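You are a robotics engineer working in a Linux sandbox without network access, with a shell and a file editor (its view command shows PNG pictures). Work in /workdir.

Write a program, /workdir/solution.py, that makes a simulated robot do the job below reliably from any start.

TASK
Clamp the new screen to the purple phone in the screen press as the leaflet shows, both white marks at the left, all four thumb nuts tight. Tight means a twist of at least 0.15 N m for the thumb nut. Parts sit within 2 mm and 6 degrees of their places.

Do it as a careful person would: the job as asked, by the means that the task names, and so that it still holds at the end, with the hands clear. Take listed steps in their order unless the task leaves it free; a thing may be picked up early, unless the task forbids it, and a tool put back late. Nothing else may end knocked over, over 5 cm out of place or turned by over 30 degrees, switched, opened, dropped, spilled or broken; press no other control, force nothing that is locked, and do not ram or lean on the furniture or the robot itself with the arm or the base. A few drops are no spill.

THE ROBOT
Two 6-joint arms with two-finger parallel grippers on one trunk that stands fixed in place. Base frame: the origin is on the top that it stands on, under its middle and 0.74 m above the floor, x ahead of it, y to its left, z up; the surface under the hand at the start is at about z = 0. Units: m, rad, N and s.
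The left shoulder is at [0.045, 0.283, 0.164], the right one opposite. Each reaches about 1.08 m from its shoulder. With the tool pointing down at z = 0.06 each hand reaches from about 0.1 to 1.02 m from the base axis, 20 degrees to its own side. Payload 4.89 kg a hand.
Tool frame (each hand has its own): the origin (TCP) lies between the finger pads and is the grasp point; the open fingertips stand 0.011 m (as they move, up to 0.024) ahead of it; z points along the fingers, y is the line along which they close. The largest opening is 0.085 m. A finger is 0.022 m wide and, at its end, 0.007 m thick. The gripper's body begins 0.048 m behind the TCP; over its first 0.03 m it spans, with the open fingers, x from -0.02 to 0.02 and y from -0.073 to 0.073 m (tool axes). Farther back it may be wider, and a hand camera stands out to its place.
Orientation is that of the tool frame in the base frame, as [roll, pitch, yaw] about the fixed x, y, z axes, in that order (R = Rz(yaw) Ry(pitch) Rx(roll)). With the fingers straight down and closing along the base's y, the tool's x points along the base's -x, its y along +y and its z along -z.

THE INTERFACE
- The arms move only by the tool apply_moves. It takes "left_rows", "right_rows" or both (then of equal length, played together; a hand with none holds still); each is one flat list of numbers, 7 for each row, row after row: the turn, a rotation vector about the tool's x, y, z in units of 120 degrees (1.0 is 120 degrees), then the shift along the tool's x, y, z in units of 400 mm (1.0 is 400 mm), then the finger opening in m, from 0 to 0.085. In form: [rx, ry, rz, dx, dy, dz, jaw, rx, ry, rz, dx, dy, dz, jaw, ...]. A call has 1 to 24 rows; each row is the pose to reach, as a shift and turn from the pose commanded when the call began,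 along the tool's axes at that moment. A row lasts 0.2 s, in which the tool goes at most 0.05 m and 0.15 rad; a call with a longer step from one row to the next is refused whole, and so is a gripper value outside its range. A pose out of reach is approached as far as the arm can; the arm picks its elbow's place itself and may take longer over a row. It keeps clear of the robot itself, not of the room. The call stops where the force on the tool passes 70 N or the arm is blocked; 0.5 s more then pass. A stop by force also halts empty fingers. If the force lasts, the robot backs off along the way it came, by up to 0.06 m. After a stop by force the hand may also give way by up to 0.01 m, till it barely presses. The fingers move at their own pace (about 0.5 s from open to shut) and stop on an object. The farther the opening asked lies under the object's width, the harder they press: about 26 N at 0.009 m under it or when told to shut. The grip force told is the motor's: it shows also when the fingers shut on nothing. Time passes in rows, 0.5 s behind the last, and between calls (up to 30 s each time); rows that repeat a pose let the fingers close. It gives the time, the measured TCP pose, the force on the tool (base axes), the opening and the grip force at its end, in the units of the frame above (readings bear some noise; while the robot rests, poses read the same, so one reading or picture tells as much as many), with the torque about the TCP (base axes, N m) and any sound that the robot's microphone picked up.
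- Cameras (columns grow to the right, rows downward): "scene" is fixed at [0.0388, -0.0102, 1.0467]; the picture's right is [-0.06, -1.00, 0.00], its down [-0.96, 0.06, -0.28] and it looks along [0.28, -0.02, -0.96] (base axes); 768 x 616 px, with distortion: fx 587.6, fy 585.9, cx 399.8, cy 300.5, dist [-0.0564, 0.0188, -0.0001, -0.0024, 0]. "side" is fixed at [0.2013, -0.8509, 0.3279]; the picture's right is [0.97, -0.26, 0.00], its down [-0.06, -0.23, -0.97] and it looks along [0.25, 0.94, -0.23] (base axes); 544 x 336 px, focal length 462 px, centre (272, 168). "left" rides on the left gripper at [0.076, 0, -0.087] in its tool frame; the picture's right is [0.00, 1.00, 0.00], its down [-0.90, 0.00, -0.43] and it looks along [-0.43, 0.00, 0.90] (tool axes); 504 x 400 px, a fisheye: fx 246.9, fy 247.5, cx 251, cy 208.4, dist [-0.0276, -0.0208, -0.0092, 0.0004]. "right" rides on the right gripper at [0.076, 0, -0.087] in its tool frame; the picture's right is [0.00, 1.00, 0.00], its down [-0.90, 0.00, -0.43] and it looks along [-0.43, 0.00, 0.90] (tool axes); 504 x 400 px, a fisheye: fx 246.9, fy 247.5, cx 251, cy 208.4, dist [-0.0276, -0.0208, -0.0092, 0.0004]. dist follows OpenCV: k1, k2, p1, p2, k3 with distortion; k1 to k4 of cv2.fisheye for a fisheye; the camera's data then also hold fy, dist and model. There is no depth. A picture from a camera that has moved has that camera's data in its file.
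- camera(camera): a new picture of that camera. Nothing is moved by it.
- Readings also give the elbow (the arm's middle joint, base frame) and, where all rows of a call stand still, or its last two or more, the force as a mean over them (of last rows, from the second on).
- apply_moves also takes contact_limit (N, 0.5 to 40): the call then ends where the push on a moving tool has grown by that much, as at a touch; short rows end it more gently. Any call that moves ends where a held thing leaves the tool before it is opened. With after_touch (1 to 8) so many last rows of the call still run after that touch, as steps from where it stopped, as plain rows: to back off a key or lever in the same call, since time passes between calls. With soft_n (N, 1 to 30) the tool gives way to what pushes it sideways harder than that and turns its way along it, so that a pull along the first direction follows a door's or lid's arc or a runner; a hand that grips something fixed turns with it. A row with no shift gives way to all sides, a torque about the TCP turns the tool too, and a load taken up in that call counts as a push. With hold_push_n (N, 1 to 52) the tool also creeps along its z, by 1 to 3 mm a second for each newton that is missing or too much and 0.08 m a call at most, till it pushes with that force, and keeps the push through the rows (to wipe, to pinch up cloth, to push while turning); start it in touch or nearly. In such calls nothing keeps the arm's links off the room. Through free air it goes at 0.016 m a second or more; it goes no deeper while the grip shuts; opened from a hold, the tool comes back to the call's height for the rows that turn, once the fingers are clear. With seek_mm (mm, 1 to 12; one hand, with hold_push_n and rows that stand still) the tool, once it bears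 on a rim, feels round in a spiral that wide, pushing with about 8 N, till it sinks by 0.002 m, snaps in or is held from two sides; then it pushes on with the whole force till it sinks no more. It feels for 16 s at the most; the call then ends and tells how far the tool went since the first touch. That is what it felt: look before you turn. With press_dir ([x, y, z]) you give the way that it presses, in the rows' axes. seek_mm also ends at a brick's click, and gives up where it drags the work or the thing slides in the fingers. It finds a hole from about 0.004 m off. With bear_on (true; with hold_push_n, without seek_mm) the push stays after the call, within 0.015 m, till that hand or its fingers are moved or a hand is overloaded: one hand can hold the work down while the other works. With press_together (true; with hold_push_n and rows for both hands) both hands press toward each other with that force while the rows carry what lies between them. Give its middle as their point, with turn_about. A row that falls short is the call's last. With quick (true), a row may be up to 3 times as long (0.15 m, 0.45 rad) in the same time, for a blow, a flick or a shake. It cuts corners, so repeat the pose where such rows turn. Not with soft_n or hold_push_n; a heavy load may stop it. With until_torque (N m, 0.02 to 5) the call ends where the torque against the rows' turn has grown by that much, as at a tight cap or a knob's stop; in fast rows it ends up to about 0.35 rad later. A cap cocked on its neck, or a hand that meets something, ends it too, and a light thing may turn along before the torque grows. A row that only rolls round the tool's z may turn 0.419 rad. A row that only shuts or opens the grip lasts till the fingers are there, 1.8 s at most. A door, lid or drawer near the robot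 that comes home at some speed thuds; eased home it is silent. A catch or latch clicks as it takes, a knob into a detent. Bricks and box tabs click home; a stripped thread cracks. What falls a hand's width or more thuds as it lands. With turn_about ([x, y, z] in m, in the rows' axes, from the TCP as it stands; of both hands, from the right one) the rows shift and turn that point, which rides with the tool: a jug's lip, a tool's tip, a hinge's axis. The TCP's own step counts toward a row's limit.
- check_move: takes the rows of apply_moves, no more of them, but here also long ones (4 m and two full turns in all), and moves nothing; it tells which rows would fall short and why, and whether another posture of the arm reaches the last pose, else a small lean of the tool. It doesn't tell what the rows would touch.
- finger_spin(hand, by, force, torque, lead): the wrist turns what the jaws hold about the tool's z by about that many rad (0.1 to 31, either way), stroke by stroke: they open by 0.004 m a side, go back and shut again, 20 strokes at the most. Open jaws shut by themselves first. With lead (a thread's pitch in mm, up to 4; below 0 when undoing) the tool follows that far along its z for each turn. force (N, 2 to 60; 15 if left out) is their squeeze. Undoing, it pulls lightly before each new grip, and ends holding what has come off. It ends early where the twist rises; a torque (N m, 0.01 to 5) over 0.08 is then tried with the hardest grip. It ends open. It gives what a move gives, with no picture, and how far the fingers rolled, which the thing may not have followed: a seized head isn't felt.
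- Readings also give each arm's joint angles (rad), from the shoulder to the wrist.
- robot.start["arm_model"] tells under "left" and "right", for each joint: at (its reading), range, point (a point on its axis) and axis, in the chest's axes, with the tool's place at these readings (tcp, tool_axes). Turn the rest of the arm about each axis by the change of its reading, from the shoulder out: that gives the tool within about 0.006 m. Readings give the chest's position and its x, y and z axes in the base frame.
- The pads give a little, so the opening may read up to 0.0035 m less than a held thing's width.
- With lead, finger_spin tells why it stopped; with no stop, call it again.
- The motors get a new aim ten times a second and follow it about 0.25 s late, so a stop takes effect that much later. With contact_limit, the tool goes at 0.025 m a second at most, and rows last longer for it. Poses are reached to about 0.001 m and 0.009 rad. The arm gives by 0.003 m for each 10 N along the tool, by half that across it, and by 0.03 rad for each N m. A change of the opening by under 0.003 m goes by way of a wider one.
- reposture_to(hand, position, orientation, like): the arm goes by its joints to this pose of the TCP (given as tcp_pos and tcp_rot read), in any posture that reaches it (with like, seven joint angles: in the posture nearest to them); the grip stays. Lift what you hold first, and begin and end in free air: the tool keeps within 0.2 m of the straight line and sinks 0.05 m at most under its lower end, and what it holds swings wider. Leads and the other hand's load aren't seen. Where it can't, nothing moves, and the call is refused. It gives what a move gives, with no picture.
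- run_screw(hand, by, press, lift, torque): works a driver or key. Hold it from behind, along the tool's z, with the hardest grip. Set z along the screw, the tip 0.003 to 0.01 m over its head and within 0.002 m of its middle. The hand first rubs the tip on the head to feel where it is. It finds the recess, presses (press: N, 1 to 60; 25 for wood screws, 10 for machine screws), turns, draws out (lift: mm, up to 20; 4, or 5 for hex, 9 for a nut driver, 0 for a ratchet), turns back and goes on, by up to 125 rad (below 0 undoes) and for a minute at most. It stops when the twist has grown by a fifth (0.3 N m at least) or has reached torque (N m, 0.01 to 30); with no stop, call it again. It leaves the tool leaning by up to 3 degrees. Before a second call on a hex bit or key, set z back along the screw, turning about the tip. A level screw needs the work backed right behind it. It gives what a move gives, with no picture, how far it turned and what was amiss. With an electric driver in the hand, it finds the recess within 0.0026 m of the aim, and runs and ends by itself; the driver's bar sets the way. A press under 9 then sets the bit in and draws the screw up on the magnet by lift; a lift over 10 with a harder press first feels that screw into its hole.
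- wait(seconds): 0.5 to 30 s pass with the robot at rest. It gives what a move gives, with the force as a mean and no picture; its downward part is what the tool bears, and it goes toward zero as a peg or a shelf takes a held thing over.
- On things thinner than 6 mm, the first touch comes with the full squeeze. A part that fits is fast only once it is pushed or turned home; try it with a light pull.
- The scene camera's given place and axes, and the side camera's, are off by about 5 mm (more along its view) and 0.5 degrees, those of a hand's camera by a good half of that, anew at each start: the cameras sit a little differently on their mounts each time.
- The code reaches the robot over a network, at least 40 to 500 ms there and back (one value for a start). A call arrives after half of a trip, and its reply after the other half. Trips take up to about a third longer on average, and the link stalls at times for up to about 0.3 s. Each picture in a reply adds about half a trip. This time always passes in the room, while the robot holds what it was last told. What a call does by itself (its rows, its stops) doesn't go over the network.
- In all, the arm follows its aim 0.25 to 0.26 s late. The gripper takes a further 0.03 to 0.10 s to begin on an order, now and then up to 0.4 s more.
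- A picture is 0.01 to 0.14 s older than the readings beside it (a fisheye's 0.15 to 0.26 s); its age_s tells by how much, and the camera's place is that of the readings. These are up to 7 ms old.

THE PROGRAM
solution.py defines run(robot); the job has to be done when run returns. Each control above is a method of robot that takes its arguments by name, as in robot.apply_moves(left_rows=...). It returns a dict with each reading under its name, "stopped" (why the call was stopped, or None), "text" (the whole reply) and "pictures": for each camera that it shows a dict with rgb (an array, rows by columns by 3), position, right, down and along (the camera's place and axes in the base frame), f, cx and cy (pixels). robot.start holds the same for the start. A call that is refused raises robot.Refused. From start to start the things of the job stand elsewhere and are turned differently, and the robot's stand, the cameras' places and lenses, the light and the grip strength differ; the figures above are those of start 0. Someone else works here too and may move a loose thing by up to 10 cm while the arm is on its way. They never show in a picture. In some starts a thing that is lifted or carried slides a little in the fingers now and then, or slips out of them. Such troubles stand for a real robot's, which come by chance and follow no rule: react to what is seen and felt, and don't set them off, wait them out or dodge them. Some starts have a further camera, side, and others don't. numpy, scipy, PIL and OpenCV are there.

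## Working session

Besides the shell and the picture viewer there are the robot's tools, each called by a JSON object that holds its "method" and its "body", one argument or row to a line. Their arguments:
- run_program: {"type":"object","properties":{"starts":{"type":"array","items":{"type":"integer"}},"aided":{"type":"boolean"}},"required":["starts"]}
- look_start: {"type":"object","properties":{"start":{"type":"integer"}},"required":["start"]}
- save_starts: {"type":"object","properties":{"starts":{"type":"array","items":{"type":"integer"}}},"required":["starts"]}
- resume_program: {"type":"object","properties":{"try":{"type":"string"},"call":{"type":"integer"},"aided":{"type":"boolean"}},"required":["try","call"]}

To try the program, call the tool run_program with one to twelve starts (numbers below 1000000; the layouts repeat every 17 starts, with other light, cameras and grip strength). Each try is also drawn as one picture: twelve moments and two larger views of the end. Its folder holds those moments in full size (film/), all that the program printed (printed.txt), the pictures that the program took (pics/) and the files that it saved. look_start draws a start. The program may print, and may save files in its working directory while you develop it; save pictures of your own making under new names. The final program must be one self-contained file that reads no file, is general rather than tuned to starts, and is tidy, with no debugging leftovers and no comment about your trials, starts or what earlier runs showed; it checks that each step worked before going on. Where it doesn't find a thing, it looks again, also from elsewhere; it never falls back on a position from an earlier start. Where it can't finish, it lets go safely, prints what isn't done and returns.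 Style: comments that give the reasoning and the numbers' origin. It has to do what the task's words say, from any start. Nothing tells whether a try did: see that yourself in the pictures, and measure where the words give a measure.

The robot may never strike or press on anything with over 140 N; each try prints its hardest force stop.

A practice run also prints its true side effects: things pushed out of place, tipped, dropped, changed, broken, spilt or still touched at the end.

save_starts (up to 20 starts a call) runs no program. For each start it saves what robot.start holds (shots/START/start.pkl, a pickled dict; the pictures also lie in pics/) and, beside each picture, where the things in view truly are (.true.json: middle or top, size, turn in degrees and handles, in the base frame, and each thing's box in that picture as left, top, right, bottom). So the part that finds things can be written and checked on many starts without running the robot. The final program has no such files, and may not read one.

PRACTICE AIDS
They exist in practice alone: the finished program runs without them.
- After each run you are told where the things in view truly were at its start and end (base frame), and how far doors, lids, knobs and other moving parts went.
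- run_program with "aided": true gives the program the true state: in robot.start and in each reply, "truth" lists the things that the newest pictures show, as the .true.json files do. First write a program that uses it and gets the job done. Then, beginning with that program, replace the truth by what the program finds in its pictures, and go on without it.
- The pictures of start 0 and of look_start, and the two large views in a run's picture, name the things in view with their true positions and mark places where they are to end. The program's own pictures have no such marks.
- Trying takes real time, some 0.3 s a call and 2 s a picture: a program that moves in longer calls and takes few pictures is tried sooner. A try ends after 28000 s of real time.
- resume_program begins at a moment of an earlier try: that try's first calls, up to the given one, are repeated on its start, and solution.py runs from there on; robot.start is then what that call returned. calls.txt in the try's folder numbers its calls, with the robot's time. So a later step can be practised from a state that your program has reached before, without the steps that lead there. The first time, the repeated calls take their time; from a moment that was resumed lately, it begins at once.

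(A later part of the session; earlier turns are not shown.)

```bash
cd /workdir && ls && wc -l src/*.py && cat build.sh && cat src/00_head.py src/05_parts.py src/10_arm.py
```

```text
build.sh
cl.sh
dev.py
devlog.py
devrun.py
e1.py
e2.py
exp1.py
exp2.py
exp_base.py
fit0.py
mont.py
nuts.py
orc.py
pics
pm.py
pm2.py
rp.py
runs
shots
slides.py
sm.sh
solution.py
src
start0
stats.py
t1.py
t2.py
t3.py
t4.py
t5.py
tmp
tp.py
ts.py
tsv.py
tv.py
    8 src/00_head.py
   38 src/05_parts.py
  191 src/10_arm.py
  444 src/20_vision.py
  126 src/25_bench.py
  276 src/30_motion.py
  127 src/35_grips.py
  197 src/37_sight.py
  348 src/40_job.py
   10 src/50_run.py
 1765 total
#!/bin/bash
# build.sh final | dev | fast [extra.py]
cd /workdir
if [ "$1" = final ]; then cat src/*.py > solution.py
else (cat src/*.py devlog.py; [ "$1" = fast ] && echo "FAST = True" || echo "FAST = False"; cat devrun.py $2) > solution.py; fi
python3 -m pyflakes solution.py 2>/dev/null | head; python3 -c "import ast;ast.parse(open('solution.py').read())"; wc -l solution.py
"""Clamp the new screen to the phone in the screen press."""
import itertools

import cv2
import numpy as np
from scipy.ndimage import map_coordinates
from scipy.sparse.csgraph import dijkstra
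from scipy.spatial.transform import Rotation


# --------------------------------------------------------------------------------------
# The kit. Sizes are in metres, measured in close pictures and by touch. A part's frame has
# its origin in the middle of its underside and x along its length.
# --------------------------------------------------------------------------------------
SIZE = {'press': (0.176, 0.124, 0.014), 'mat': (0.180, 0.160, 0.003),
        'phone': (0.132, 0.060, 0.008), 'screen': (0.128, 0.056, 0.002),
        'pad': (0.131, 0.059, 0.004), 'plate': (0.131, 0.059, 0.008),
        'bar': (0.112, 0.018, 0.010), 'buffer': (0.018, 0.018, 0.010),
        'nut': (0.025, 0.025, 0.014)}
NUT_HUB = 0.005                                     # a nut's wheel stands this high on its hub
SLABS = ('phone', 'screen', 'pad', 'plate')         # the leaflet's steps 2 to 5
RINGS = ('buffer', 'nut')
COUNT = {'press': 1, 'phone': 1, 'screen': 1, 'pad': 1, 'plate': 1, 'bar': 2, 'buffer': 4, 'nut': 4}
MAT_OFFSET = 0.235                                  # of each mat from the middle between them
RISER, RISER_OFFSET = (0.044, 0.110, 0.012), 0.047  # two blocks on each mat carry the slabs

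# In the press's frame its label runs along the edge at -y, so the white marks belong at -x.
STUDS = [(x, y) for x in (-0.036, 0.036) for y in (-0.046, 0.046)]
STUD_TOP = 0.064
NEST_INNER, NEST_OUTER, NEST_ARM_END, NEST_TOP = (0.0665, 0.0305), (0.0765, 0.0384), 0.050, 0.032
# Height of each part's underside in the finished stack.
SEAT = {'phone': 0.014, 'screen': 0.021, 'pad': 0.023, 'plate': 0.027, 'bar': 0.035,
        'buffer': 0.045, 'nut': 0.055}

# The leaflet's sheet, from the middle of its lower edge: half width, lean back and height.
LEAFLET_HALF, LEAFLET_DEPTH, LEAFLET_TOP = 0.212, 0.150, 0.270

# What isn't part of the job keeps its place by the mats: ranges of x and y from the middle
# between the mats, and heights.
FURNITURE = {'left wall': ((-1.5, 1.0), (0.60, 1.2), 2.0), 'back wall': ((0.415, 1.0), (-2.0, 2.0), 2.0),
             'cup': ((0.285, 0.390), (-0.425, -0.320), 0.125), 'bottle': ((0.275, 0.355), (0.46, 0.54), 0.21),
             'other kit, small parts': ((-0.10, 0.14), (-0.58, -0.43), 0.03),
             'other kit, posts': ((-0.045, 0.05), (-0.465, -0.44), 0.085),
             'other kit, tall parts': ((-0.11, 0.165), (-1.2, -0.505), 0.21),
             'other kit, leaflet': ((0.18, 0.42), (-1.2, -0.66), 0.29)}
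WORKTOP = (-0.37, 0.40), (-0.43, 0.58)              # where loose parts may lie, likewise


# --------------------------------------------------------------------------------------
# Geometry
# --------------------------------------------------------------------------------------
UP = np.array([0.0, 0.0, 1.0])


def wrap(angle, period=2 * np.pi):
    return (angle + period / 2) % period - period / 2


def turn(vector):
    """Rotation matrix of a rotation vector."""
    return cv2.Rodrigues(np.asarray(vector, float))[0]


def turn_of(matrix):
    """Rotation vector of a rotation matrix."""
    return Rotation.from_matrix(matrix).as_rotvec()


class Pose:
    """A place p and axes R (columns) in some frame."""

    def __init__(self, p, R=None):
        self.p = np.array(p, float)
        self.R = np.eye(3) if R is None else R

    @staticmethod
    def flat(x, y, z=0.0, yaw=0.0):
        return Pose([x, y, z], turn(UP * yaw))

    @property
    def yaw(self):
        return np.arctan2(self.R[1, 0], self.R[0, 0])

    def __matmul__(self, other):
        return Pose(self.out(other.p), self.R @ other.R)

    def inverse(self):
        return Pose(-self.R.T @ self.p, self.R.T)

    def out(self, points):
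        return np.asarray(points) @ self.R.T + self.p

    def into(self, points):
        return (np.asarray(points) - self.p) @ self.R

    def moved(self, shift):
        return Pose(self.p + shift, self.R)

    def nudged(self, step):
        """Shifted by step[:3] and turned by step[3:], both in its own axes."""
        return Pose(self.out(step[:3]), self.R @ turn(step[3:]))

    def apart(self, other):
        """Distance on the plan."""
        return np.linalg.norm((self.p - other.p)[:2])


def tool_axes(heading, lean=0.0, roll=0.0):
    """Fingers down, the camera's side (tool x) towards `heading`. A lean about the closing
    line moves the wrist away from the camera's side, a roll towards one finger."""
    c, s = np.cos(heading), np.sin(heading)
    return np.array([[c, s, 0], [s, -c, 0], [0, 0, -1.0]]) @ turn([roll, 0, 0]) @ turn([0, lean, 0])


def tip_reach(opening):
    """How far the fingertips stand ahead of the TCP (measured by touching the bench)."""
    return np.interp(opening, [0.0, 0.018, 0.025, 0.040, 0.056, 0.060, 0.070, 0.085],
                     [0.0239, 0.0242, 0.0240, 0.0225, 0.0198, 0.0189, 0.0160, 0.0107])


# --------------------------------------------------------------------------------------
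# The arms as chains of balls
# --------------------------------------------------------------------------------------
# The right arm, from robot.start["arm_model"]; the left one is its mirror image.
ARM_BASE = np.array([0.06, -0.42, 0.164])
UPPER_ARM, FOREARM, SIDE_STEP, WRIST_LINK, HAND_LENGTH = 0.425, 0.392, 0.134, 0.100, 0.242
# Joint ranges (swing, shoulder, elbow, three of the wrist), a little inside the real ones
# and away from the stretched elbow and the straight wrist, where steering is poor.
JOINT_LOW = np.array([-2.9, -1.60, 0.25, -1.10, 0.45, -2.98])
JOINT_HIGH = np.array([2.9, 1.90, 2.82, 4.70, 2.69, 2.98])


def chain(start, end, radius, count):
    return np.c_[np.linspace(start, end, count), np.full(count, radius)]


# The trunk as the pictures show it: a foot, a bracket and a pole that leans backwards.
TRUNK = np.vstack([[[0, 0, 0.025, 0.053]],
                   chain([-0.10, 0.012, 0.08], [0.064, 0.012, 0.08], 0.02, 9),
                   chain([-0.10, -0.012, 0.08], [0.064, -0.012, 0.08], 0.02, 9),
                   chain([0, 0, 0.10], [-0.17, 0, 0.80], 0.028, 22)])


def hand_balls(opening):
    """Balls (x, y, z, radius) round the gripper and its camera, in the tool frame."""
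    tip, half = tip_reach(opening), opening / 2
    finger = np.array([[x, half + y, tip - back, r] for x in (-0.007, 0.0, 0.007)
                       for y, back, r in ((0.0035, 0.004, 0.0045), (0.004, 0.012, 0.005),
                                          (0.006, 0.025, 0.007))]
                      + [[0, half + 0.014, tip - 0.044, 0.016],
                         [0, 0.047 + 0.11 * opening, -0.066, 0.018],
                         [0, 0.016 + half / 2, -0.050, 0.019]])
    body = [[0, 0, -0.088, 0.042], [0, 0, -0.125, 0.040],
            [0.078, 0, -0.102, 0.030], [0.045, 0, -0.128, 0.022]]
    return np.vstack([finger, finger * [1, -1, 1, 1], body])


class Linkage:
    """One arm's kinematics in the posture that it starts in. A configuration is (swing,
    reach and height of the wrist, the wrist's pitch, bend and roll): straight lines between
    configurations go round the arm's own base and keep an upright tool upright."""
    FOOT, INNER, OUTER = 3, 15, 26                  # the balls up to the shoulder, elbow and wrist

    def __init__(self, side):
        self.mirror = np.array([1.0, 1.0 if side == 'right' else -1.0, 1.0])
        self.base = ARM_BASE * self.mirror

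    def config(self, pose):
        """The configuration for a tool pose; NaN where the wrist can't get there."""
        x, z = pose.R[:, 0] * self.mirror, pose.R[:, 2] * self.mirror
        wrist = pose.p * self.mirror - HAND_LENGTH * z - ARM_BASE
        distance = np.hypot(wrist[0], wrist[1])
        if distance < SIDE_STEP + 0.01:
            return np.full(6, np.nan)
        swing = wrap(np.arctan2(wrist[1], wrist[0]) - np.arcsin(SIDE_STEP / distance))
        ahead = np.array([np.cos(swing), np.sin(swing), 0])
        pitch = np.arctan2(-z @ ahead, -z[2])
        link = np.cos(pitch) * ahead - np.sin(pitch) * UP
        wrist = wrist - WRIST_LINK * link
        return np.array([swing, wrist @ ahead, wrist[2], pitch, np.arccos(z @ np.cross(UP, ahead)),
                         np.arctan2(-x @ np.cross(z, link), -x @ link)])

    def frames(self, configs):
        swing, reach, height, pitch, bend, roll = np.atleast_2d(configs).T[:, :, None]
        ahead = np.cos(swing) * [1, 0, 0] + np.sin(swing) * [0, 1, 0]
        side = np.cross(UP, ahead)
        link = np.cos(pitch) * ahead - np.sin(pitch) * UP
        z = np.cos(bend) * side - np.sin(bend) * (np.sin(pitch) * ahead + np.cos(pitch) * UP)
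        x = -np.cos(roll) * link - np.sin(roll) * np.cross(z, link)
        wrist = ARM_BASE + reach * ahead + height * UP
        tcp = wrist + SIDE_STEP * side + WRIST_LINK * link + HAND_LENGTH * z
        x, z = x * self.mirror, z * self.mirror
        return ahead, side, link, wrist, tcp * self.mirror, np.stack([x, np.cross(z, x), z], -1)

    def pose(self, config):
        tcp, axes = self.frames(config)[-2:]
        return Pose(tcp[0], axes[0])

    def joints(self, configs):
        swing, reach, height, pitch, bend, roll = np.atleast_2d(configs).T
        elbow = np.arccos(np.clip((reach ** 2 + height ** 2 - UPPER_ARM ** 2 - FOREARM ** 2)
                                  / (2 * UPPER_ARM * FOREARM), -1, 1))
        shoulder = np.arctan2(reach, height) - np.arctan2(
            FOREARM * np.sin(elbow), UPPER_ARM + FOREARM * np.cos(elbow))
        return np.stack([swing, shoulder, elbow, shoulder + elbow - pitch, bend, roll], -1)

    def in_range(self, configs):
        joints = self.joints(configs)
        return np.all((joints > JOINT_LOW) & (joints < JOINT_HIGH), axis=1)

    def balls(self, configs, carried):
        """Centres (configuration, ball, 3) and radii of the arm's links, followed by those of
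        `carried`, balls in the tool frame. The radii are the housings' in the pictures."""
        ahead, side, link, wrist, tcp, axes = self.frames(configs)
        shoulder = self.joints(configs)[:, 1:2]
        base = ARM_BASE + 0 * ahead
        elbow = base + UPPER_ARM * (np.sin(shoulder) * ahead + np.cos(shoulder) * UP)
        outer = wrist + SIDE_STEP * side
        links = [(base - 0.13 * UP, base, 0.065, 3),
                 (base + 0.06 * side, base + 0.155 * side, 0.062, 3),
                 (base + 0.138 * side, elbow + 0.138 * side, 0.052, 10),
                 (elbow + 0.155 * side, elbow + 0.01 * side, 0.062, 3),
                 (elbow + 0.007 * side, wrist + 0.007 * side, 0.044, 10),
                 (wrist - 0.015 * side, outer, 0.043, 4),
                 (outer - 0.015 * link, outer + WRIST_LINK * link, 0.043, 3)]
        centres = [np.linspace(a, b, n, axis=1) * self.mirror for a, b, _, n in links]
        carried = np.vstack([chain([0, 0, -0.257], [0, 0, -0.165], 0.043, 4), carried])
        centres.append(tcp[:, None] + carried[:, :3] @ axes.transpose(0, 2, 1))
        radii = [np.full(n, r) for _, _, r, n in links] + [carried[:, 3]]
        return np.concatenate(centres, 1), np.concatenate(radii)


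def ball_gap(centres, radii, others, other_radii):
    """Per configuration, the least gap between two sets of balls."""
    a, b = centres.astype(np.float32), others.astype(np.float32)
    square = (a * a).sum(-1)[..., None] + (b * b).sum(-1)[..., None, :] - 2 * a @ np.swapaxes(b, -1, -2)
    return ((np.sqrt(np.abs(square)) - other_radii.astype(np.float32)).min(2) - radii).min(1)
```

```bash
cd /workdir && cat src/20_vision.py src/25_bench.py
```

```text
# --------------------------------------------------------------------------------------
# Pictures
# --------------------------------------------------------------------------------------
def ramp(value, low, high):
    return np.clip((value - low) / (high - low), 0, 1)


def corners(*values):
    """Every combination of the values given for each coordinate."""
    return np.array(list(itertools.product(*values)), float)


BALL_SKIN = corners(*[(-1, 0, 1)] * 3)
BALL_SKIN = 1.1 * BALL_SKIN / np.maximum(np.linalg.norm(BALL_SKIN, axis=1, keepdims=True), 1)


def finger_solids(opening):
    """Convex pieces, in the tool frame, that cover the gripper as its own camera sees it."""
    tip, half = tip_reach(opening), opening / 2
    pad = corners((-0.012, 0.012), (half - 0.0015, half + 0.009), (tip + 0.0015, tip - 0.040))
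    outer = np.vstack([corners((-0.015, 0.015), (half + 0.002, half + 0.020), [tip - 0.026]),
                       corners((-0.020, 0.020), (half, half + 0.034), [tip - 0.046]),
                       corners((-0.020, 0.020), (0.030, 0.072), [-0.085])])
    inner = np.vstack([corners((-0.021, 0.021), (half + 0.001, half + 0.016), [tip - 0.040]),
                       corners((-0.021, 0.021), (0.002, 0.025), [-0.080])])
    pieces = [piece * [1, side, 1] for piece in (pad, outer, inner) for side in (1, -1)]
    return pieces + [corners((-0.02, 0.034), (-0.04, 0.04), (-0.064, -0.09))]


class View:
    """A picture with its camera. A hand's camera is placed by the tool's pose and the arm's
    mount, so the view gains from a later calibration of that mount."""

    def __init__(self, picture, arm=None, tool=None):
        self.lens, self.arm, self.tool = picture, arm, tool
        self.rgb = np.asarray(picture['rgb'], np.float32)
        self.smooth = cv2.GaussianBlur(self.rgb, (0, 0), 0.7)
        self.given = Pose(picture['position'], np.array([picture[k] for k in ('right', 'down', 'along')]).T)
        self.hidden = np.zeros(self.rgb.shape[:2], np.uint8)
        if picture.get('model') == 'fisheye':
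            # The picture is a disc; its black corners are the dark areas that reach the frame's.
            _, labels = cv2.connectedComponents((self.smooth.max(2) < 14).astype(np.uint8))
            rim = np.isin(labels, [k for k in labels[[0, 0, -1, -1], [0, -1, 0, -1]] if k])
            rows, columns = np.indices(rim.shape)
            rim &= np.hypot(columns - picture['cx'], rows - picture['cy']) > 0.45 * rim.shape[1]
            self.hidden = cv2.dilate(rim.astype(np.uint8), np.ones((9, 9), np.uint8))
        self.tone = None

    @property
    def pose(self):
        return self.tool @ self.arm.mount if self.arm else self.given

    def pixels(self, local):
        """Pixels of points given in the camera's frame; far outside where out of sight."""
        lens = self.lens
        x, y, z = np.moveaxis(local, -1, 0)
        k = lens.get('dist', np.zeros(5))
        if lens.get('model') == 'fisheye':
            radius = np.hypot(x, y) + 1e-12
            angle = np.arctan2(radius, z)
            bent = angle * np.polyval([k[3], k[2], k[1], k[0], 1], np.minimum(angle, 1.25) ** 2)
            u, v = x * bent / radius, y * bent / radius
        else:
            x, y = x / np.maximum(z, 0.01), y / np.maximum(z, 0.01)
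            square = np.minimum(x * x + y * y, 2.5)
            gain = np.polyval([k[4], k[1], k[0], 1], square)
            u = x * gain + np.clip(2 * k[2] * x * y + k[3] * (square + 2 * x * x), -0.1, 0.1)
            v = y * gain + np.clip(k[2] * (square + 2 * y * y) + 2 * k[3] * x * y, -0.1, 0.1)
        return np.stack([lens['f'] * u + lens['cx'], lens.get('fy', lens['f']) * v + lens['cy']], -1)

    def project(self, points):
        return self.pixels(self.pose.into(points))

    def grain(self, point):
        """Metres that a pixel covers on the bench near this point."""
        spots = self.project(point + 0.001 * np.array([[0, 0, 0], [1, 0, 0], [0, 1, 0]]))
        return 0.001 / np.sqrt(abs(np.linalg.det(spots[1:] - spots[0])) + 1e-9)

    def lowered(self, pose, foot, height):
        """Where a part seen at `pose` is if its underside is really at the height `foot`."""
        eye = self.pose.p - UP * height
        return Pose(eye + (pose.p - eye) * (foot - eye[2]) / (pose.p[2] - eye[2]), pose.R)

    def shows(self, pixels, hidden=None):
        hidden = self.hidden if hidden is None else hidden
        limit = np.array(hidden.shape[::-1]) - 2
        safe = np.clip(pixels, 1, limit)
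        spot = np.rint(safe).astype(int)
        return np.all(safe == pixels, -1) & (hidden[spot[..., 1], spot[..., 0]] == 0)

    def masked(self, solids, hidden=None):
        """The mask of hidden pixels with those behind these convex solids added."""
        hidden = (self.hidden if hidden is None else hidden).copy()
        for solid in solids:
            local = self.pose.into(solid)
            if local[:, 2].max() > 0.02:
                if len(solid) < 20:                 # long edges bend in a fisheye
                    local = np.linspace(local[:, None], local[None], 5).reshape(-1, 3)
                outline = np.clip(self.pixels(local), -4000, 4000).astype(np.int32)
                cv2.fillConvexPoly(hidden, cv2.convexHull(outline), 1)
        return hidden

    def balance(self, beige=None):
        """Express colours as log ratios (red/green, blue/green, green) against the bench's
        beige, which takes out each camera's exposure and colour cast. Gives that beige; the
        one passed in serves where too little of the bench shows."""
        log = np.log(self.smooth + 8)
        tone = np.dstack([log[..., 0] - log[..., 1], log[..., 2] - log[..., 1], log[..., 1]])
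        below = self.pose.p[:2] if self.arm else (0.3, 0.1)
        span = np.linspace(-0.3, 0.3, 70)
        spots = self.project(corners(np.clip(below[0] + span, 0.05, 0.5), below[1] + span, [0]))
        spots = np.rint(spots[self.shows(spots)]).astype(int)
        sample = tone[spots[:, 1], spots[:, 0]]
        warmth = sample[:, 0] - sample[:, 1]
        sample = sample[(warmth > 0.08) & (warmth < 0.55) & (sample[:, 0] < 0.25)]
        if len(sample) > 50:
            beige = np.median(sample, 0)
        self.tone = tone - np.float32(np.median(tone, (0, 1)) if beige is None else beige)
        return beige

    def sample(self, points, hidden=None):
        """Colours at points (rows, columns, 3), and where they are in sight."""
        spots = self.project(points).astype(np.float32)
        seen = self.shows(spots, hidden)
        spots = np.clip(spots, -1, 5000)
        return cv2.remap(self.tone, spots[..., 0], spots[..., 1], cv2.INTER_LINEAR), seen

    def patch(self, frame, x, y, z):
        """Colours in sight on a rectangle given in a frame by its ranges of x and y."""
        tone, seen = self.sample(frame.out(corners(np.linspace(*x, 9), np.linspace(*y, 9), [z]))[None])
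        return tone[seen]


def colour_maps(tone):
    """How far each colour is that of a part. Against the bench, (red/green, blue/green) is
    (0.7, 0.1) on a bar, (0.53, -0.39) on the pad, (0.13, -0.9) on a buffer, (-0.29, 0.38) on
    a mat and (-0.06, 0.16) on anything grey, however bright."""
    a, b, light = np.moveaxis(tone, -1, 0)
    blue = ramp(b - a, 0.42, 0.55) * ramp(light, -1.2, -0.9)
    dark = ramp(-light, 0.45, 0.85) * ramp(-a, -0.25, -0.12) * ramp(b, -0.25, -0.1) * (1 - blue)
    grey = np.maximum(ramp(b - a, 0.07, 0.15) * (1 - blue), dark)
    return {'red': ramp(a, 0.17, 0.33) * ramp(b, -0.22, -0.1), 'blue': blue, 'dark': dark, 'grey': grey,
            'orange': ramp(a, 0.25, 0.4) * ramp(-b, 0.1, 0.22),
            'yellow': ramp(-b, 0.15, 0.35) * ramp(-a, -0.4, -0.28),
            'dull': grey * ramp(-light, 0.05, 0.35)}


# --------------------------------------------------------------------------------------
# Finding parts: their shapes are matched to colour maps of the bench as seen from above
# --------------------------------------------------------------------------------------
def outside(x, y, kind):
    """Distance from a part's outline on the plan, negative within it."""
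    length, width, _ = SIZE[kind]
    radius = width / 2 if kind in RINGS + ('bar',) else 0.006
    dx, dy = np.abs(x) - length / 2 + radius, np.abs(y) - width / 2 + radius
    return np.hypot(np.maximum(dx, 0), np.maximum(dy, 0)) + np.minimum(np.maximum(dx, dy), 0) - radius


def pattern(kind, x, y):
    """Regions (colour, weight, where) whose weighted mean colours add up to 1 on the part."""
    if kind == 'mats':
        edge = outside(x, np.abs(y) - MAT_OFFSET, 'mat')
        return [('blue', 1, (edge < -0.001) & (edge > -0.009)), ('blue', -1, (edge > 0.002) & (edge < 0.012))]
    edge = outside(x, y, kind)
    if kind == 'press':
        nest = np.maximum(np.abs(x) - NEST_OUTER[0], np.abs(y) - NEST_OUTER[1])
        walls = (nest < 0) & (nest > -0.009) & (np.abs(x) > NEST_ARM_END)
        return [('dark', 0.7, walls), ('dark', -0.5, (edge < -0.003) & (nest > 0.005)),
                ('grey', 0.3, (edge < -0.003) & (nest > 0.003)), ('grey', -0.3, (edge > 0.008) & (edge < 0.016))]
    colour = {'pad': 'orange', 'bar': 'red', 'buffer': 'yellow', 'nut': 'dull'}.get(kind, 'grey')
    if kind in RINGS:
        return [(colour, 1, (edge < -0.0005) & (np.hypot(x, y) > 0.004)),
                (colour, -1.5, (edge > 0.005) & (edge < 0.011))]
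    return [(colour, 0.5, edge < -0.002), (colour, 0.5, (edge < -0.001) & (edge > -0.007)),
            (colour, -1, (edge > 0.002) & (edge < 0.009))]


def match(view, kind, xs, ys, foot, hidden=None, least=0.5):
    """(score, pose) of the places within the ranges xs, ys where a part that stands at the
    height `foot` fits the view, best first. A half-hidden one scores less."""
    fine = xs[1] - xs[0] < 0.4
    step = (0.001 if fine else 0.002) if kind in RINGS else 0.003 if fine or kind == 'bar' else 0.004
    half = {'mats': 0.34, 'press': 0.125}.get(kind) or np.hypot(*SIZE[kind][:2]) / 2 + 0.012
    height = {'mats': 0.002, 'press': 0.023}.get(kind) or SIZE[kind][2] * 0.8
    gx, gy = np.arange(xs[0] - half, xs[1] + half, step), np.arange(ys[0] - half, ys[1] + half, step)
    grid = np.stack(np.meshgrid(gx, gy, [foot + height], indexing='ij'), -1)[:, :, 0]
    tone, seen = view.sample(grid, hidden)
    seen = seen.astype(np.float32)
    maps = colour_maps(tone)
    offsets = np.arange(-round(half / step), round(half / step) + 1) * step
    u, v = np.meshgrid(offsets, offsets, indexing='ij')
    yaws = {'mats': np.radians(np.arange(-9, 10, 3)), 'buffer': [0.0], 'nut': [0.0]}.get(
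        kind, np.radians(np.arange(0, 180, 6 if fine else 7.5)))
    best, best_yaw = np.zeros_like(seen), np.zeros_like(seen)
    for yaw in yaws:
        score, sight = 0, 1
        for colour, weight, where in pattern(kind, u * np.cos(yaw) + v * np.sin(yaw),
                                             v * np.cos(yaw) - u * np.sin(yaw)):
            kernel = (where / where.sum()).astype(np.float32)
            share, total = [cv2.filter2D(layer, -1, kernel, borderType=cv2.BORDER_CONSTANT)
                            for layer in (seen, maps[colour] * seen)]
            score = score + weight * total / np.maximum(share, 0.1)
            sight = np.minimum(sight, share)
        score = score * (0.5 + 0.5 * sight) * (sight > 0.3)
        best_yaw[score > best] = yaw
        best = np.maximum(best, score)
    best[(gx < xs[0]) | (gx > xs[1])] = 0
    best[:, (gy < ys[0]) | (gy > ys[1])] = 0
    found = []
    while best.max() > least and len(found) < 12:
        i, j = np.unravel_index(best.argmax(), best.shape)
        pose = Pose.flat(gx[i], gy[j], foot, best_yaw[i, j])
        found.append((float(best[i, j]), pose))
        if kind == 'mats':
            break
        local = pose.into(grid)
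        best[outside(local[..., 0], local[..., 1], kind) < 0.4 * SIZE[kind][1]] = 0
    return found


def mark_contrast(view, pose, kind):
    """How much brighter than its surroundings the white mark is, taken at -x, for the pose
    as it is and turned end for end."""
    contrasts = []
    for frame in (pose, pose @ Pose.flat(0, 0, 0, np.pi)):
        top = SIZE[kind][2]
        mark = view.patch(frame, (-0.060, -0.053), (-0.006, 0.006), top)
        beside = view.patch(frame, (-0.049, -0.042), (-0.012, 0.012), top)
        enough = min(len(mark), len(beside)) > 20
        contrasts.append(np.percentile(mark[:, 2], 70) - np.median(beside[:, 2]) if enough else 0.0)
    return contrasts


def tell_slab(view, pose):
    """Which of the three grey slabs this is, and its pose with any white mark at -x. The
    phone has an orange plug opposite its mark; the screen is black unless it glares."""
    turned = pose @ Pose.flat(0, 0, 0, np.pi)
    plugs = [view.patch(frame, (0.044, 0.055), (-0.007, 0.007), 0.006) for frame in (pose, turned)]
    warmth = [np.percentile(p[:, 0] - p[:, 1], 70) if len(p) > 20 else 0.0 for p in plugs]
    if max(warmth) > 0.2:
        return 'phone', pose if warmth[0] > warmth[1] else turned
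    marks = mark_contrast(view, pose, 'screen')
    middle = view.patch(pose, (-0.028, 0.028), (-0.015, 0.015), 0.004)
    flanks = np.vstack([view.patch(frame, (0.039, 0.050), (-0.02, 0.02), 0.004) for frame in (pose, turned)])
    if min(len(middle), len(flanks)) < 20:
        return 'plate', pose
    middle, flanks = np.median(middle[:, 2]), np.median(flanks[:, 2])
    if flanks > -0.6 and flanks - middle > 0.5 and max(marks) < 0.6:
        return 'phone', pose if marks[0] > marks[1] else turned
    if max(marks) > 0.4 or min(middle, flanks) < -0.9:
        return 'screen', pose if marks[0] > marks[1] else turned
    return 'plate', pose


def label_contrast(view, press):
    """Print on the press's edge at -y less that on its edge at +y: the lettering makes the
    brightness along its line vary where bare metal's doesn't."""
    busy = []
    for side in (-1, 1):
        line = press.out(corners(np.linspace(-0.022, 0.022, 60), side * np.array([0.054, 0.055, 0.056]), [0.014]))
        beside = line + press.R[:, 1] * side * -0.006
        (on, seen), (off, seen_too) = view.sample(line[None]), view.sample(beside[None])
        if (seen & seen_too).mean() < 0.7:
            return 0.0
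        busy.append(np.median((off - on)[seen & seen_too][:, 2]))
    return busy[0] - busy[1]


def find_leaflet(views, bench):
    """The leaflet's foot: the pose at which the sheet's lower and side edges best divide pale
    paper from the bench. It stands somewhere behind the mats."""
    slope = np.array([LEAFLET_DEPTH, 0, LEAFLET_TOP]) / np.hypot(LEAFLET_DEPTH, LEAFLET_TOP)
    along = np.outer(np.linspace(-0.19, 0.19, 16), [0, 1, 0])
    rise = np.outer(np.linspace(0.02, 0.12, 5), slope)
    paper = np.vstack([along + 0.014 * slope] + [rise + [0, s * (LEAFLET_HALF - 0.007), 0] for s in (1, -1)])
    bare = np.vstack([along - [0.010, 0, 0]] + [rise + [0, s * (LEAFLET_HALF + 0.007), 0] for s in (1, -1)])
    best = np.array([bench.p[0] + 0.2, bench.p[1], 0.0])
< truncated lines 280-303 >
# that mirror the light.
DARK, BRIGHT, ANY = (0.33, 0.33, 0.33, 0), (-0.33, -0.33, -0.33, 0), (0, 0, 0, 0)
RED, ORANGE, YELLOW = (-0.8, 0.8, 0, 0), (-0.7, 0, 0.7, 0), (0, 0, 0, 60)


def side(start, end, count):
    """Points and outward normals along a side of an outline that runs anticlockwise."""
    dx, dy = np.subtract(end, start) / np.linalg.norm(np.subtract(end, start))
    return np.c_[np.linspace(start, end, count), np.tile([dy, -dx], (count, 1))]


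def rectangle(length, width, trim, spacing, x=0.0):
    a, b = length / 2, width / 2
    long = side((trim - a, -b), (a - trim, -b), max(2, round(length / spacing / 1.5)))
    short = side((a, trim - b), (a, b - trim), max(2, round(width / spacing)))
    return np.vstack([long, short, -long, -short]) + [x, 0, 0, 0]


def circle(radius, count, x=0.0, span=(0, 2 * np.pi)):
    angles = np.linspace(*span, count, endpoint=False)
    normals = np.c_[np.cos(angles), np.sin(angles)]
    return np.c_[normals * radius + [x, 0], normals]


def edges_of(kind, eye):
    """Rows (x, y, z, normal x, normal y, colour mix) of the edges that show from `eye`, all
    in the part's frame."""
    def edge(outline, top, mix, foot=None):
        # Where a wall faces the camera, its outline against the background is its foot.
        facing = ((eye[:2] - outline[:, :2]) * outline[:, 2:]).sum(1) > 0
        z = np.where(facing, top if foot is None else foot, top)
        return np.c_[outline[:, :2], z, outline[:, 2:], np.tile(mix, (len(z), 1))]

    if kind in ('press', 'filled press'):
        (xi, yi), (xo, yo), end = NEST_INNER, NEST_OUTER, NEST_ARM_END
        half = [side((xo, 0.002), (xo, yo - 0.004), 11), side((xo - 0.004, yo), (end + 0.003, yo), 8),
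                side((end, yo - 0.002), (end, yi + 0.004), 2)]
        if kind == 'press':
            half += [side((xi, yi - 0.008), (xi, 0.002), 8), side((end + 0.003, yi), (xi - 0.007, yi), 4)]
        walls = np.vstack([np.vstack(half) * [sx, sy, sx, sy] for sx in (1, -1) for sy in (1, -1)])
        base = edge(rectangle(0.176, 0.124, 0.012, 0.007), 0.0133, ANY, 0)
        # The walls' upper edges are bevelled by 2 mm.
        return np.vstack([edge(walls, NEST_TOP - 0.002, DARK, 0.014), base[base[:, 2] > 0]])
    if kind == 'screen mark':
        return edge(rectangle(0.0045, 0.018, 0.002, 0.002, -0.0572), SIZE['screen'][2], BRIGHT)
    length, width, top = SIZE[kind]
    if kind == 'phone':                             # battery, mark and plug are flat prints
        return np.vstack([edge(rectangle(0.0716, 0.0415, 0.003, 0.003, 0.002), top, DARK),
                          edge(rectangle(0.005, 0.018, 0.002, 0.004, -0.056), top, BRIGHT),
                          edge(rectangle(0.012, 0.018, 0.003, 0.004, 0.0495), top, ORANGE)])
    if kind in SLABS:
        rim = edge(rectangle(length, width, 0.008, 0.0035), top - 0.0003, ORANGE if kind == 'pad' else ANY, 0.0003)
        return np.vstack([rim, edges_of('screen mark', eye)]) if kind == 'screen' else rim
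    if kind == 'bar':
        flank, cap = side((-0.036, -0.009), (0.036, -0.009), 16), circle(0.010, 14, 0.046, (-1.6, 1.85))
        return edge(np.vstack([flank, cap, -flank, -cap]), top, RED, 0)
    if kind == 'buffer':
        return edge(circle(0.0087, 48), top, YELLOW, 0.0005)
    return np.vstack([edge(circle(0.0124, 48), top, DARK, NUT_HUB), edge(circle(0.0033, 16), top, DARK)])


def edge_offsets(view, local, rows, hidden, reach):
    """For edge rows of a part at `local` (its pose in the camera's frame): their pixels, their
    outward directions, how far outward the picture's edges lie (NaN: none), and which show."""
    points, normals = rows[:, :3], np.c_[rows[:, 3:5], np.zeros(len(rows))]
    spots, ahead, beyond = [view.pixels(local.out(points + 0.001 * d)) for d in (0, np.cross(UP, normals), normals)]
    across = (ahead - spots)[:, ::-1] * [1, -1]
    across *= (np.sign(((beyond - spots) * across).sum(1)) / (np.linalg.norm(across, axis=1) + 1e-9))[:, None]
    steps = np.arange(-reach - 1, reach + 1.01, 0.25)
    line = spots[:, None] + steps[:, None] * across[:, None]
    profile = np.stack([map_coordinates(layer, (line[..., 1], line[..., 0]), order=1, mode='nearest')
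                        for layer in (*np.moveaxis(view.smooth, -1, 0), view.tone[..., 1])], -1)
    change, steps, line = profile[:, 6:] - profile[:, :-6], steps[3:-3], line[:, 3:-3]
    mix = rows[:, None, 5:]
    strength = np.where(mix.any(-1), (change * mix).sum(-1), np.linalg.norm(change, axis=-1) * 0.58)
    # Only peaks count, and of two the nearer unless the other is much stronger.
    peaks = np.zeros_like(strength)
    middle = strength[:, 1:-1]
    peaks[:, 1:-1] = middle * ((middle >= strength[:, :-2]) & (middle > strength[:, 2:]))
    peaks *= view.shows(line, hidden)
    k = np.clip((peaks * np.exp(-0.8 * (steps / reach) ** 2)).argmax(1), 1, len(steps) - 2)
    n = np.arange(len(k))
    before, at, after = strength[n, k - 1], peaks[n, k], strength[n, k + 1]
    offsets = steps[k] + 0.125 * (before - after) / np.minimum(before - 2 * at + after, -1e-6)
    shown = view.shows(spots, hidden)
    return spots, across, np.where(shown & (at > 5), offsets, np.nan), shown


def fit_edges(kind, views, place, spread, masks=None, reaches=(8, 5, 3, 2, 2)):
    """Robust least squares for numbers x with the prior 0 +- spread, where place(view, x) is
    the part's pose in that view's camera frame. Gives x, the share of the edges in sight that
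    agree within a pixel, and the uncertainty of x."""
    spread = np.asarray(spread, float)
    x = np.zeros(len(spread))
    for reach in reaches:
        slopes, misses, in_sight = [], [], 0
        for view, hidden in zip(views, masks or [None] * len(views)):
            local = place(view, x)
            rows = edges_of(kind, local.inverse().p)
            spots, across, offsets, shown = edge_offsets(view, local, rows, hidden, reach)
            moves = [((view.pixels(place(view, x + d).out(rows[:, :3])) - spots) * across).sum(1) / 1e-5
                     for d in 1e-5 * np.eye(len(x))]
            found = np.isfinite(offsets)
            slopes.append(np.array(moves).T[found])
            misses.append(offsets[found])
            in_sight += shown.sum()
        slopes, misses = np.vstack(slopes), np.concatenate(misses)
        if len(misses) < 8:
            return x, 0.0, spread
        change = np.zeros(len(x))
        for scale in np.geomspace(reach, max(0.5, reach / 5), 6):
            weights = 1 / (1 + ((misses - slopes @ change) / scale) ** 2) ** 2
            normal = (slopes.T * weights) @ slopes + np.diag(spread ** -2)
            change = np.linalg.solve(normal, (slopes.T * weights) @ misses - x / spread ** 2)
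        x = x + change
    return x, (np.abs(misses - slopes @ change) < 1).sum() / in_sight, np.sqrt(np.diag(np.linalg.inv(normal)))


LYING = (0.01, 0.01, 1e-5, 1e-5, 1e-5, 0.2)         # free to shift and turn on the plan only


def measure(view, kind, guess, spread=LYING, hidden=None, reaches=(8, 5, 3, 2, 2)):
    """A part's pose near a guess, the share of its edges that agree, and its uncertainty."""
    if kind in RINGS:                               # too small to tell its tilt; its turn means nothing
        spread = tuple(spread[:3]) + (1e-5,) * 3
    start = view.pose.inverse() @ guess
    x, share, doubt = fit_edges(kind, [view], lambda _, x: start.nudged(x), spread, [hidden], reaches)
    return guess.nudged(x), share, doubt


def calibrate(arm, views, press, kind):
    """Correct the mount of an arm's camera, which is off by some 3 mm and 0.3 degrees, so that
    views from different sides agree on the press. Gives the press's pose and the edges' share."""
    def place(view, x):
        return (view.tool @ arm.mount.nudged(x[6:])).inverse() @ press.nudged(x[:6])

    x, share, _ = fit_edges(kind, views, place, LYING + (0.004,) * 3 + (0.008,) * 3,
                            reaches=(14, 10, 6, 4, 3, 2, 2))
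    if share > 0.5:
        arm.mount = arm.mount.nudged(x[6:])
    return press.nudged(x[:6]), share


# --------------------------------------------------------------------------------------
# What is known of the bench
# --------------------------------------------------------------------------------------
class Trouble(Exception):
    """A step didn't work; the message says what was seen or felt."""


class Box:
    """A block given by its ranges of x, y and z in a frame."""

    def __init__(self, frame, xs, ys, zs):
        self.corners = frame.out(corners(xs, ys, zs))
        self.middle = Pose(self.corners.mean(0), frame.R)
        self.half = np.ptp([xs, ys, zs], axis=1) / 2
        self.top = self.corners[:, 2].max()

    @staticmethod
    def standing(frame, size):
        return Box(frame, (-size[0] / 2, size[0] / 2), (-size[1] / 2, size[1] / 2), (0, size[2]))

    def distance(self, points):
        over = np.abs(self.middle.into(points)) - self.half
        return np.linalg.norm(np.maximum(over, 0), axis=-1) + np.minimum(over.max(-1), 0)


class Part:
    def __init__(self, kind, pose, score=0.0, grain=np.inf):
        self.kind, self.pose, self.score = kind, pose, score
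        self.grain = grain                          # metres a pixel in the view that showed it

    @property
    def box(self):
        return Box.standing(self.pose, SIZE[self.kind])


class Bench:
    def __init__(self, frame, leaflet):
        self.frame = frame
        self.furniture = [Box(frame, xs, ys, (0, height)) for xs, ys, height in FURNITURE.values()]
        # An unseen leaflet is given all the room behind the mats that it might take.
        half = LEAFLET_HALF if leaflet else 0.31
        sheet = (leaflet or frame.moved([0.18, 0, 0])) @ Pose([0, 0, 0], turn([0, np.arctan2(LEAFLET_DEPTH, LEAFLET_TOP), 0]))
        self.furniture.append(Box(sheet, (0, 0.12), (-half, half), (0, np.hypot(LEAFLET_DEPTH, LEAFLET_TOP))))
        self.mats = [Box.standing(frame.moved([0, y, 0]), SIZE['mat']) for y in (-MAT_OFFSET, MAT_OFFSET)]
        self.mats += [Box.standing(frame.moved([x, y, 0]), RISER)
                      for x in (-RISER_OFFSET, RISER_OFFSET) for y in (-MAT_OFFSET, MAT_OFFSET)]
        self.press = None
        self.loose = []                             # parts, in the base frame
        self.fitted = []                            # parts, in the press's frame

    def missing(self, kind):
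        return COUNT[kind] - sum(part.kind == kind for part in self.fitted)

    def seats(self, kind):
        """The free places for a part of this kind, in the press's frame."""
        spots = STUDS if kind in RINGS else [(x, 0) for x, _ in STUDS[::2]] if kind == 'bar' else [(0, 0)]
        if kind == 'screen':                        # the recess of the phone as that lies
            spots = [self.fitted[0].pose.p[:2]]
        seats = [Pose.flat(x, y, SEAT[kind], np.pi / 2 * (kind == 'bar')) for x, y in spots]
        return [seat for seat in seats if all(part.kind != kind or part.pose.apart(seat) > 0.02 for part in self.fitted)]

    def press_boxes(self):
        if self.press is None:
            return []
        (xo, yo), press = NEST_OUTER, self.press
        return ([Box.standing(press, SIZE['press'])]
                + [Box(press, (s * NEST_ARM_END, s * xo), (-yo, yo), (0, NEST_TOP)) for s in (1, -1)]
                + [Box.standing(press @ Pose.flat(x, y), (0.006, 0.006, STUD_TOP)) for x, y in STUDS]
                + [Part(part.kind, press @ part.pose).box for part in self.fitted])

    def low_things(self, but=None):
        return self.mats + self.press_boxes() + [part.box for part in self.loose if part is not but]

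    def ground(self, point):
        """The height that a small part would lie on at this place."""
        under = [box.top for box in self.mats + self.press_boxes() if box.half[:2].min() > 0.02
                 and box.distance(np.r_[point[:2], box.middle.p[2]]) < 0]
        return max(under, default=0.0)

    def region(self, centre=None, radius=np.inf):
        """Ranges of x and y: the worktop, or its share round a centre."""
        middle = self.frame.p if centre is None else centre
        return [(max(low + origin, at - radius), min(high + origin, at + radius))
                for (low, high), origin, at in zip(WORKTOP, self.frame.p, middle)]

    def clutter_mask(self, view):
        return view.masked([box.corners for box in self.furniture[2:] if box.distance(view.pose.p) > 0.05])

    def spot_press(self, view, centre=None, radius=np.inf, hidden=None):
        """(score, pose) of the press in this view, either way round, or None."""
        found = match(view, 'press', *self.region(centre, radius), 0.0, hidden, least=0.4)
        return found[0] if found else None

    def notice(self, view, centre=None, radius=np.inf):
        """Bring the list of loose parts up to date with a view. Where it shows the bench at
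        least about as finely as earlier views did, its word counts."""
        xs, ys = self.region(centre, radius)
        if xs[0] >= xs[1] or ys[0] >= ys[1]:
            return
        hidden = self.clutter_mask(view)
        # The nest's black corners would pass for nuts, and fitted parts for loose ones.
        without_press = view.masked([box.corners for box in self.press_boxes()[1:]], hidden)
        grey = any(self.missing(kind) for kind in ('phone', 'screen', 'plate'))
        seen = []
        for kind in ['plate'] * grey + [kind for kind in ('pad', 'bar') + RINGS if self.missing(kind)]:
            for score, pose in match(view, kind, xs, ys, RISER[2] * (kind in SLABS), without_press):
                pose = view.lowered(pose, self.ground(pose.p), SIZE[kind][2])
                name, pose = tell_slab(view, pose) if kind == 'plate' else (kind, pose)
                # Bare metal between the nest's corners looks a little like a grey slab.
                doubtful = kind == 'plate' and score < 0.72 and pose.apart(self.press) < 0.07
                if self.missing(name) and not doubtful:
                    seen.append(Part(name, pose, score, view.grain(pose.p)))
        for part in list(self.loose):
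            x, y, _ = part.pose.p
            in_sight = view.shows(view.project(part.box.corners), without_press).mean() > 0.8
            renewed = any(new.pose.apart(part.pose) < 0.02 for new in seen)
            if (xs[0] < x < xs[1] and ys[0] < y < ys[1] and (in_sight or renewed)
                    and view.grain(part.pose.p) < max(1.3 * part.grain, 0.0013)):
                self.loose.remove(part)
        self.loose += [new for new in seen if all(new.pose.apart(old.pose) > 0.02 for old in self.loose)]
        # What is printed on a slab looks a little like a small part.
        slabs = [part for part in self.loose if part.kind in SLABS]
        self.loose = [part for part in self.loose if part.kind in SLABS or part.score > 0.75 or all(
            outside(*slab.pose.into(part.pose.p)[:2], slab.kind) > 0.003 for slab in slabs)]
```

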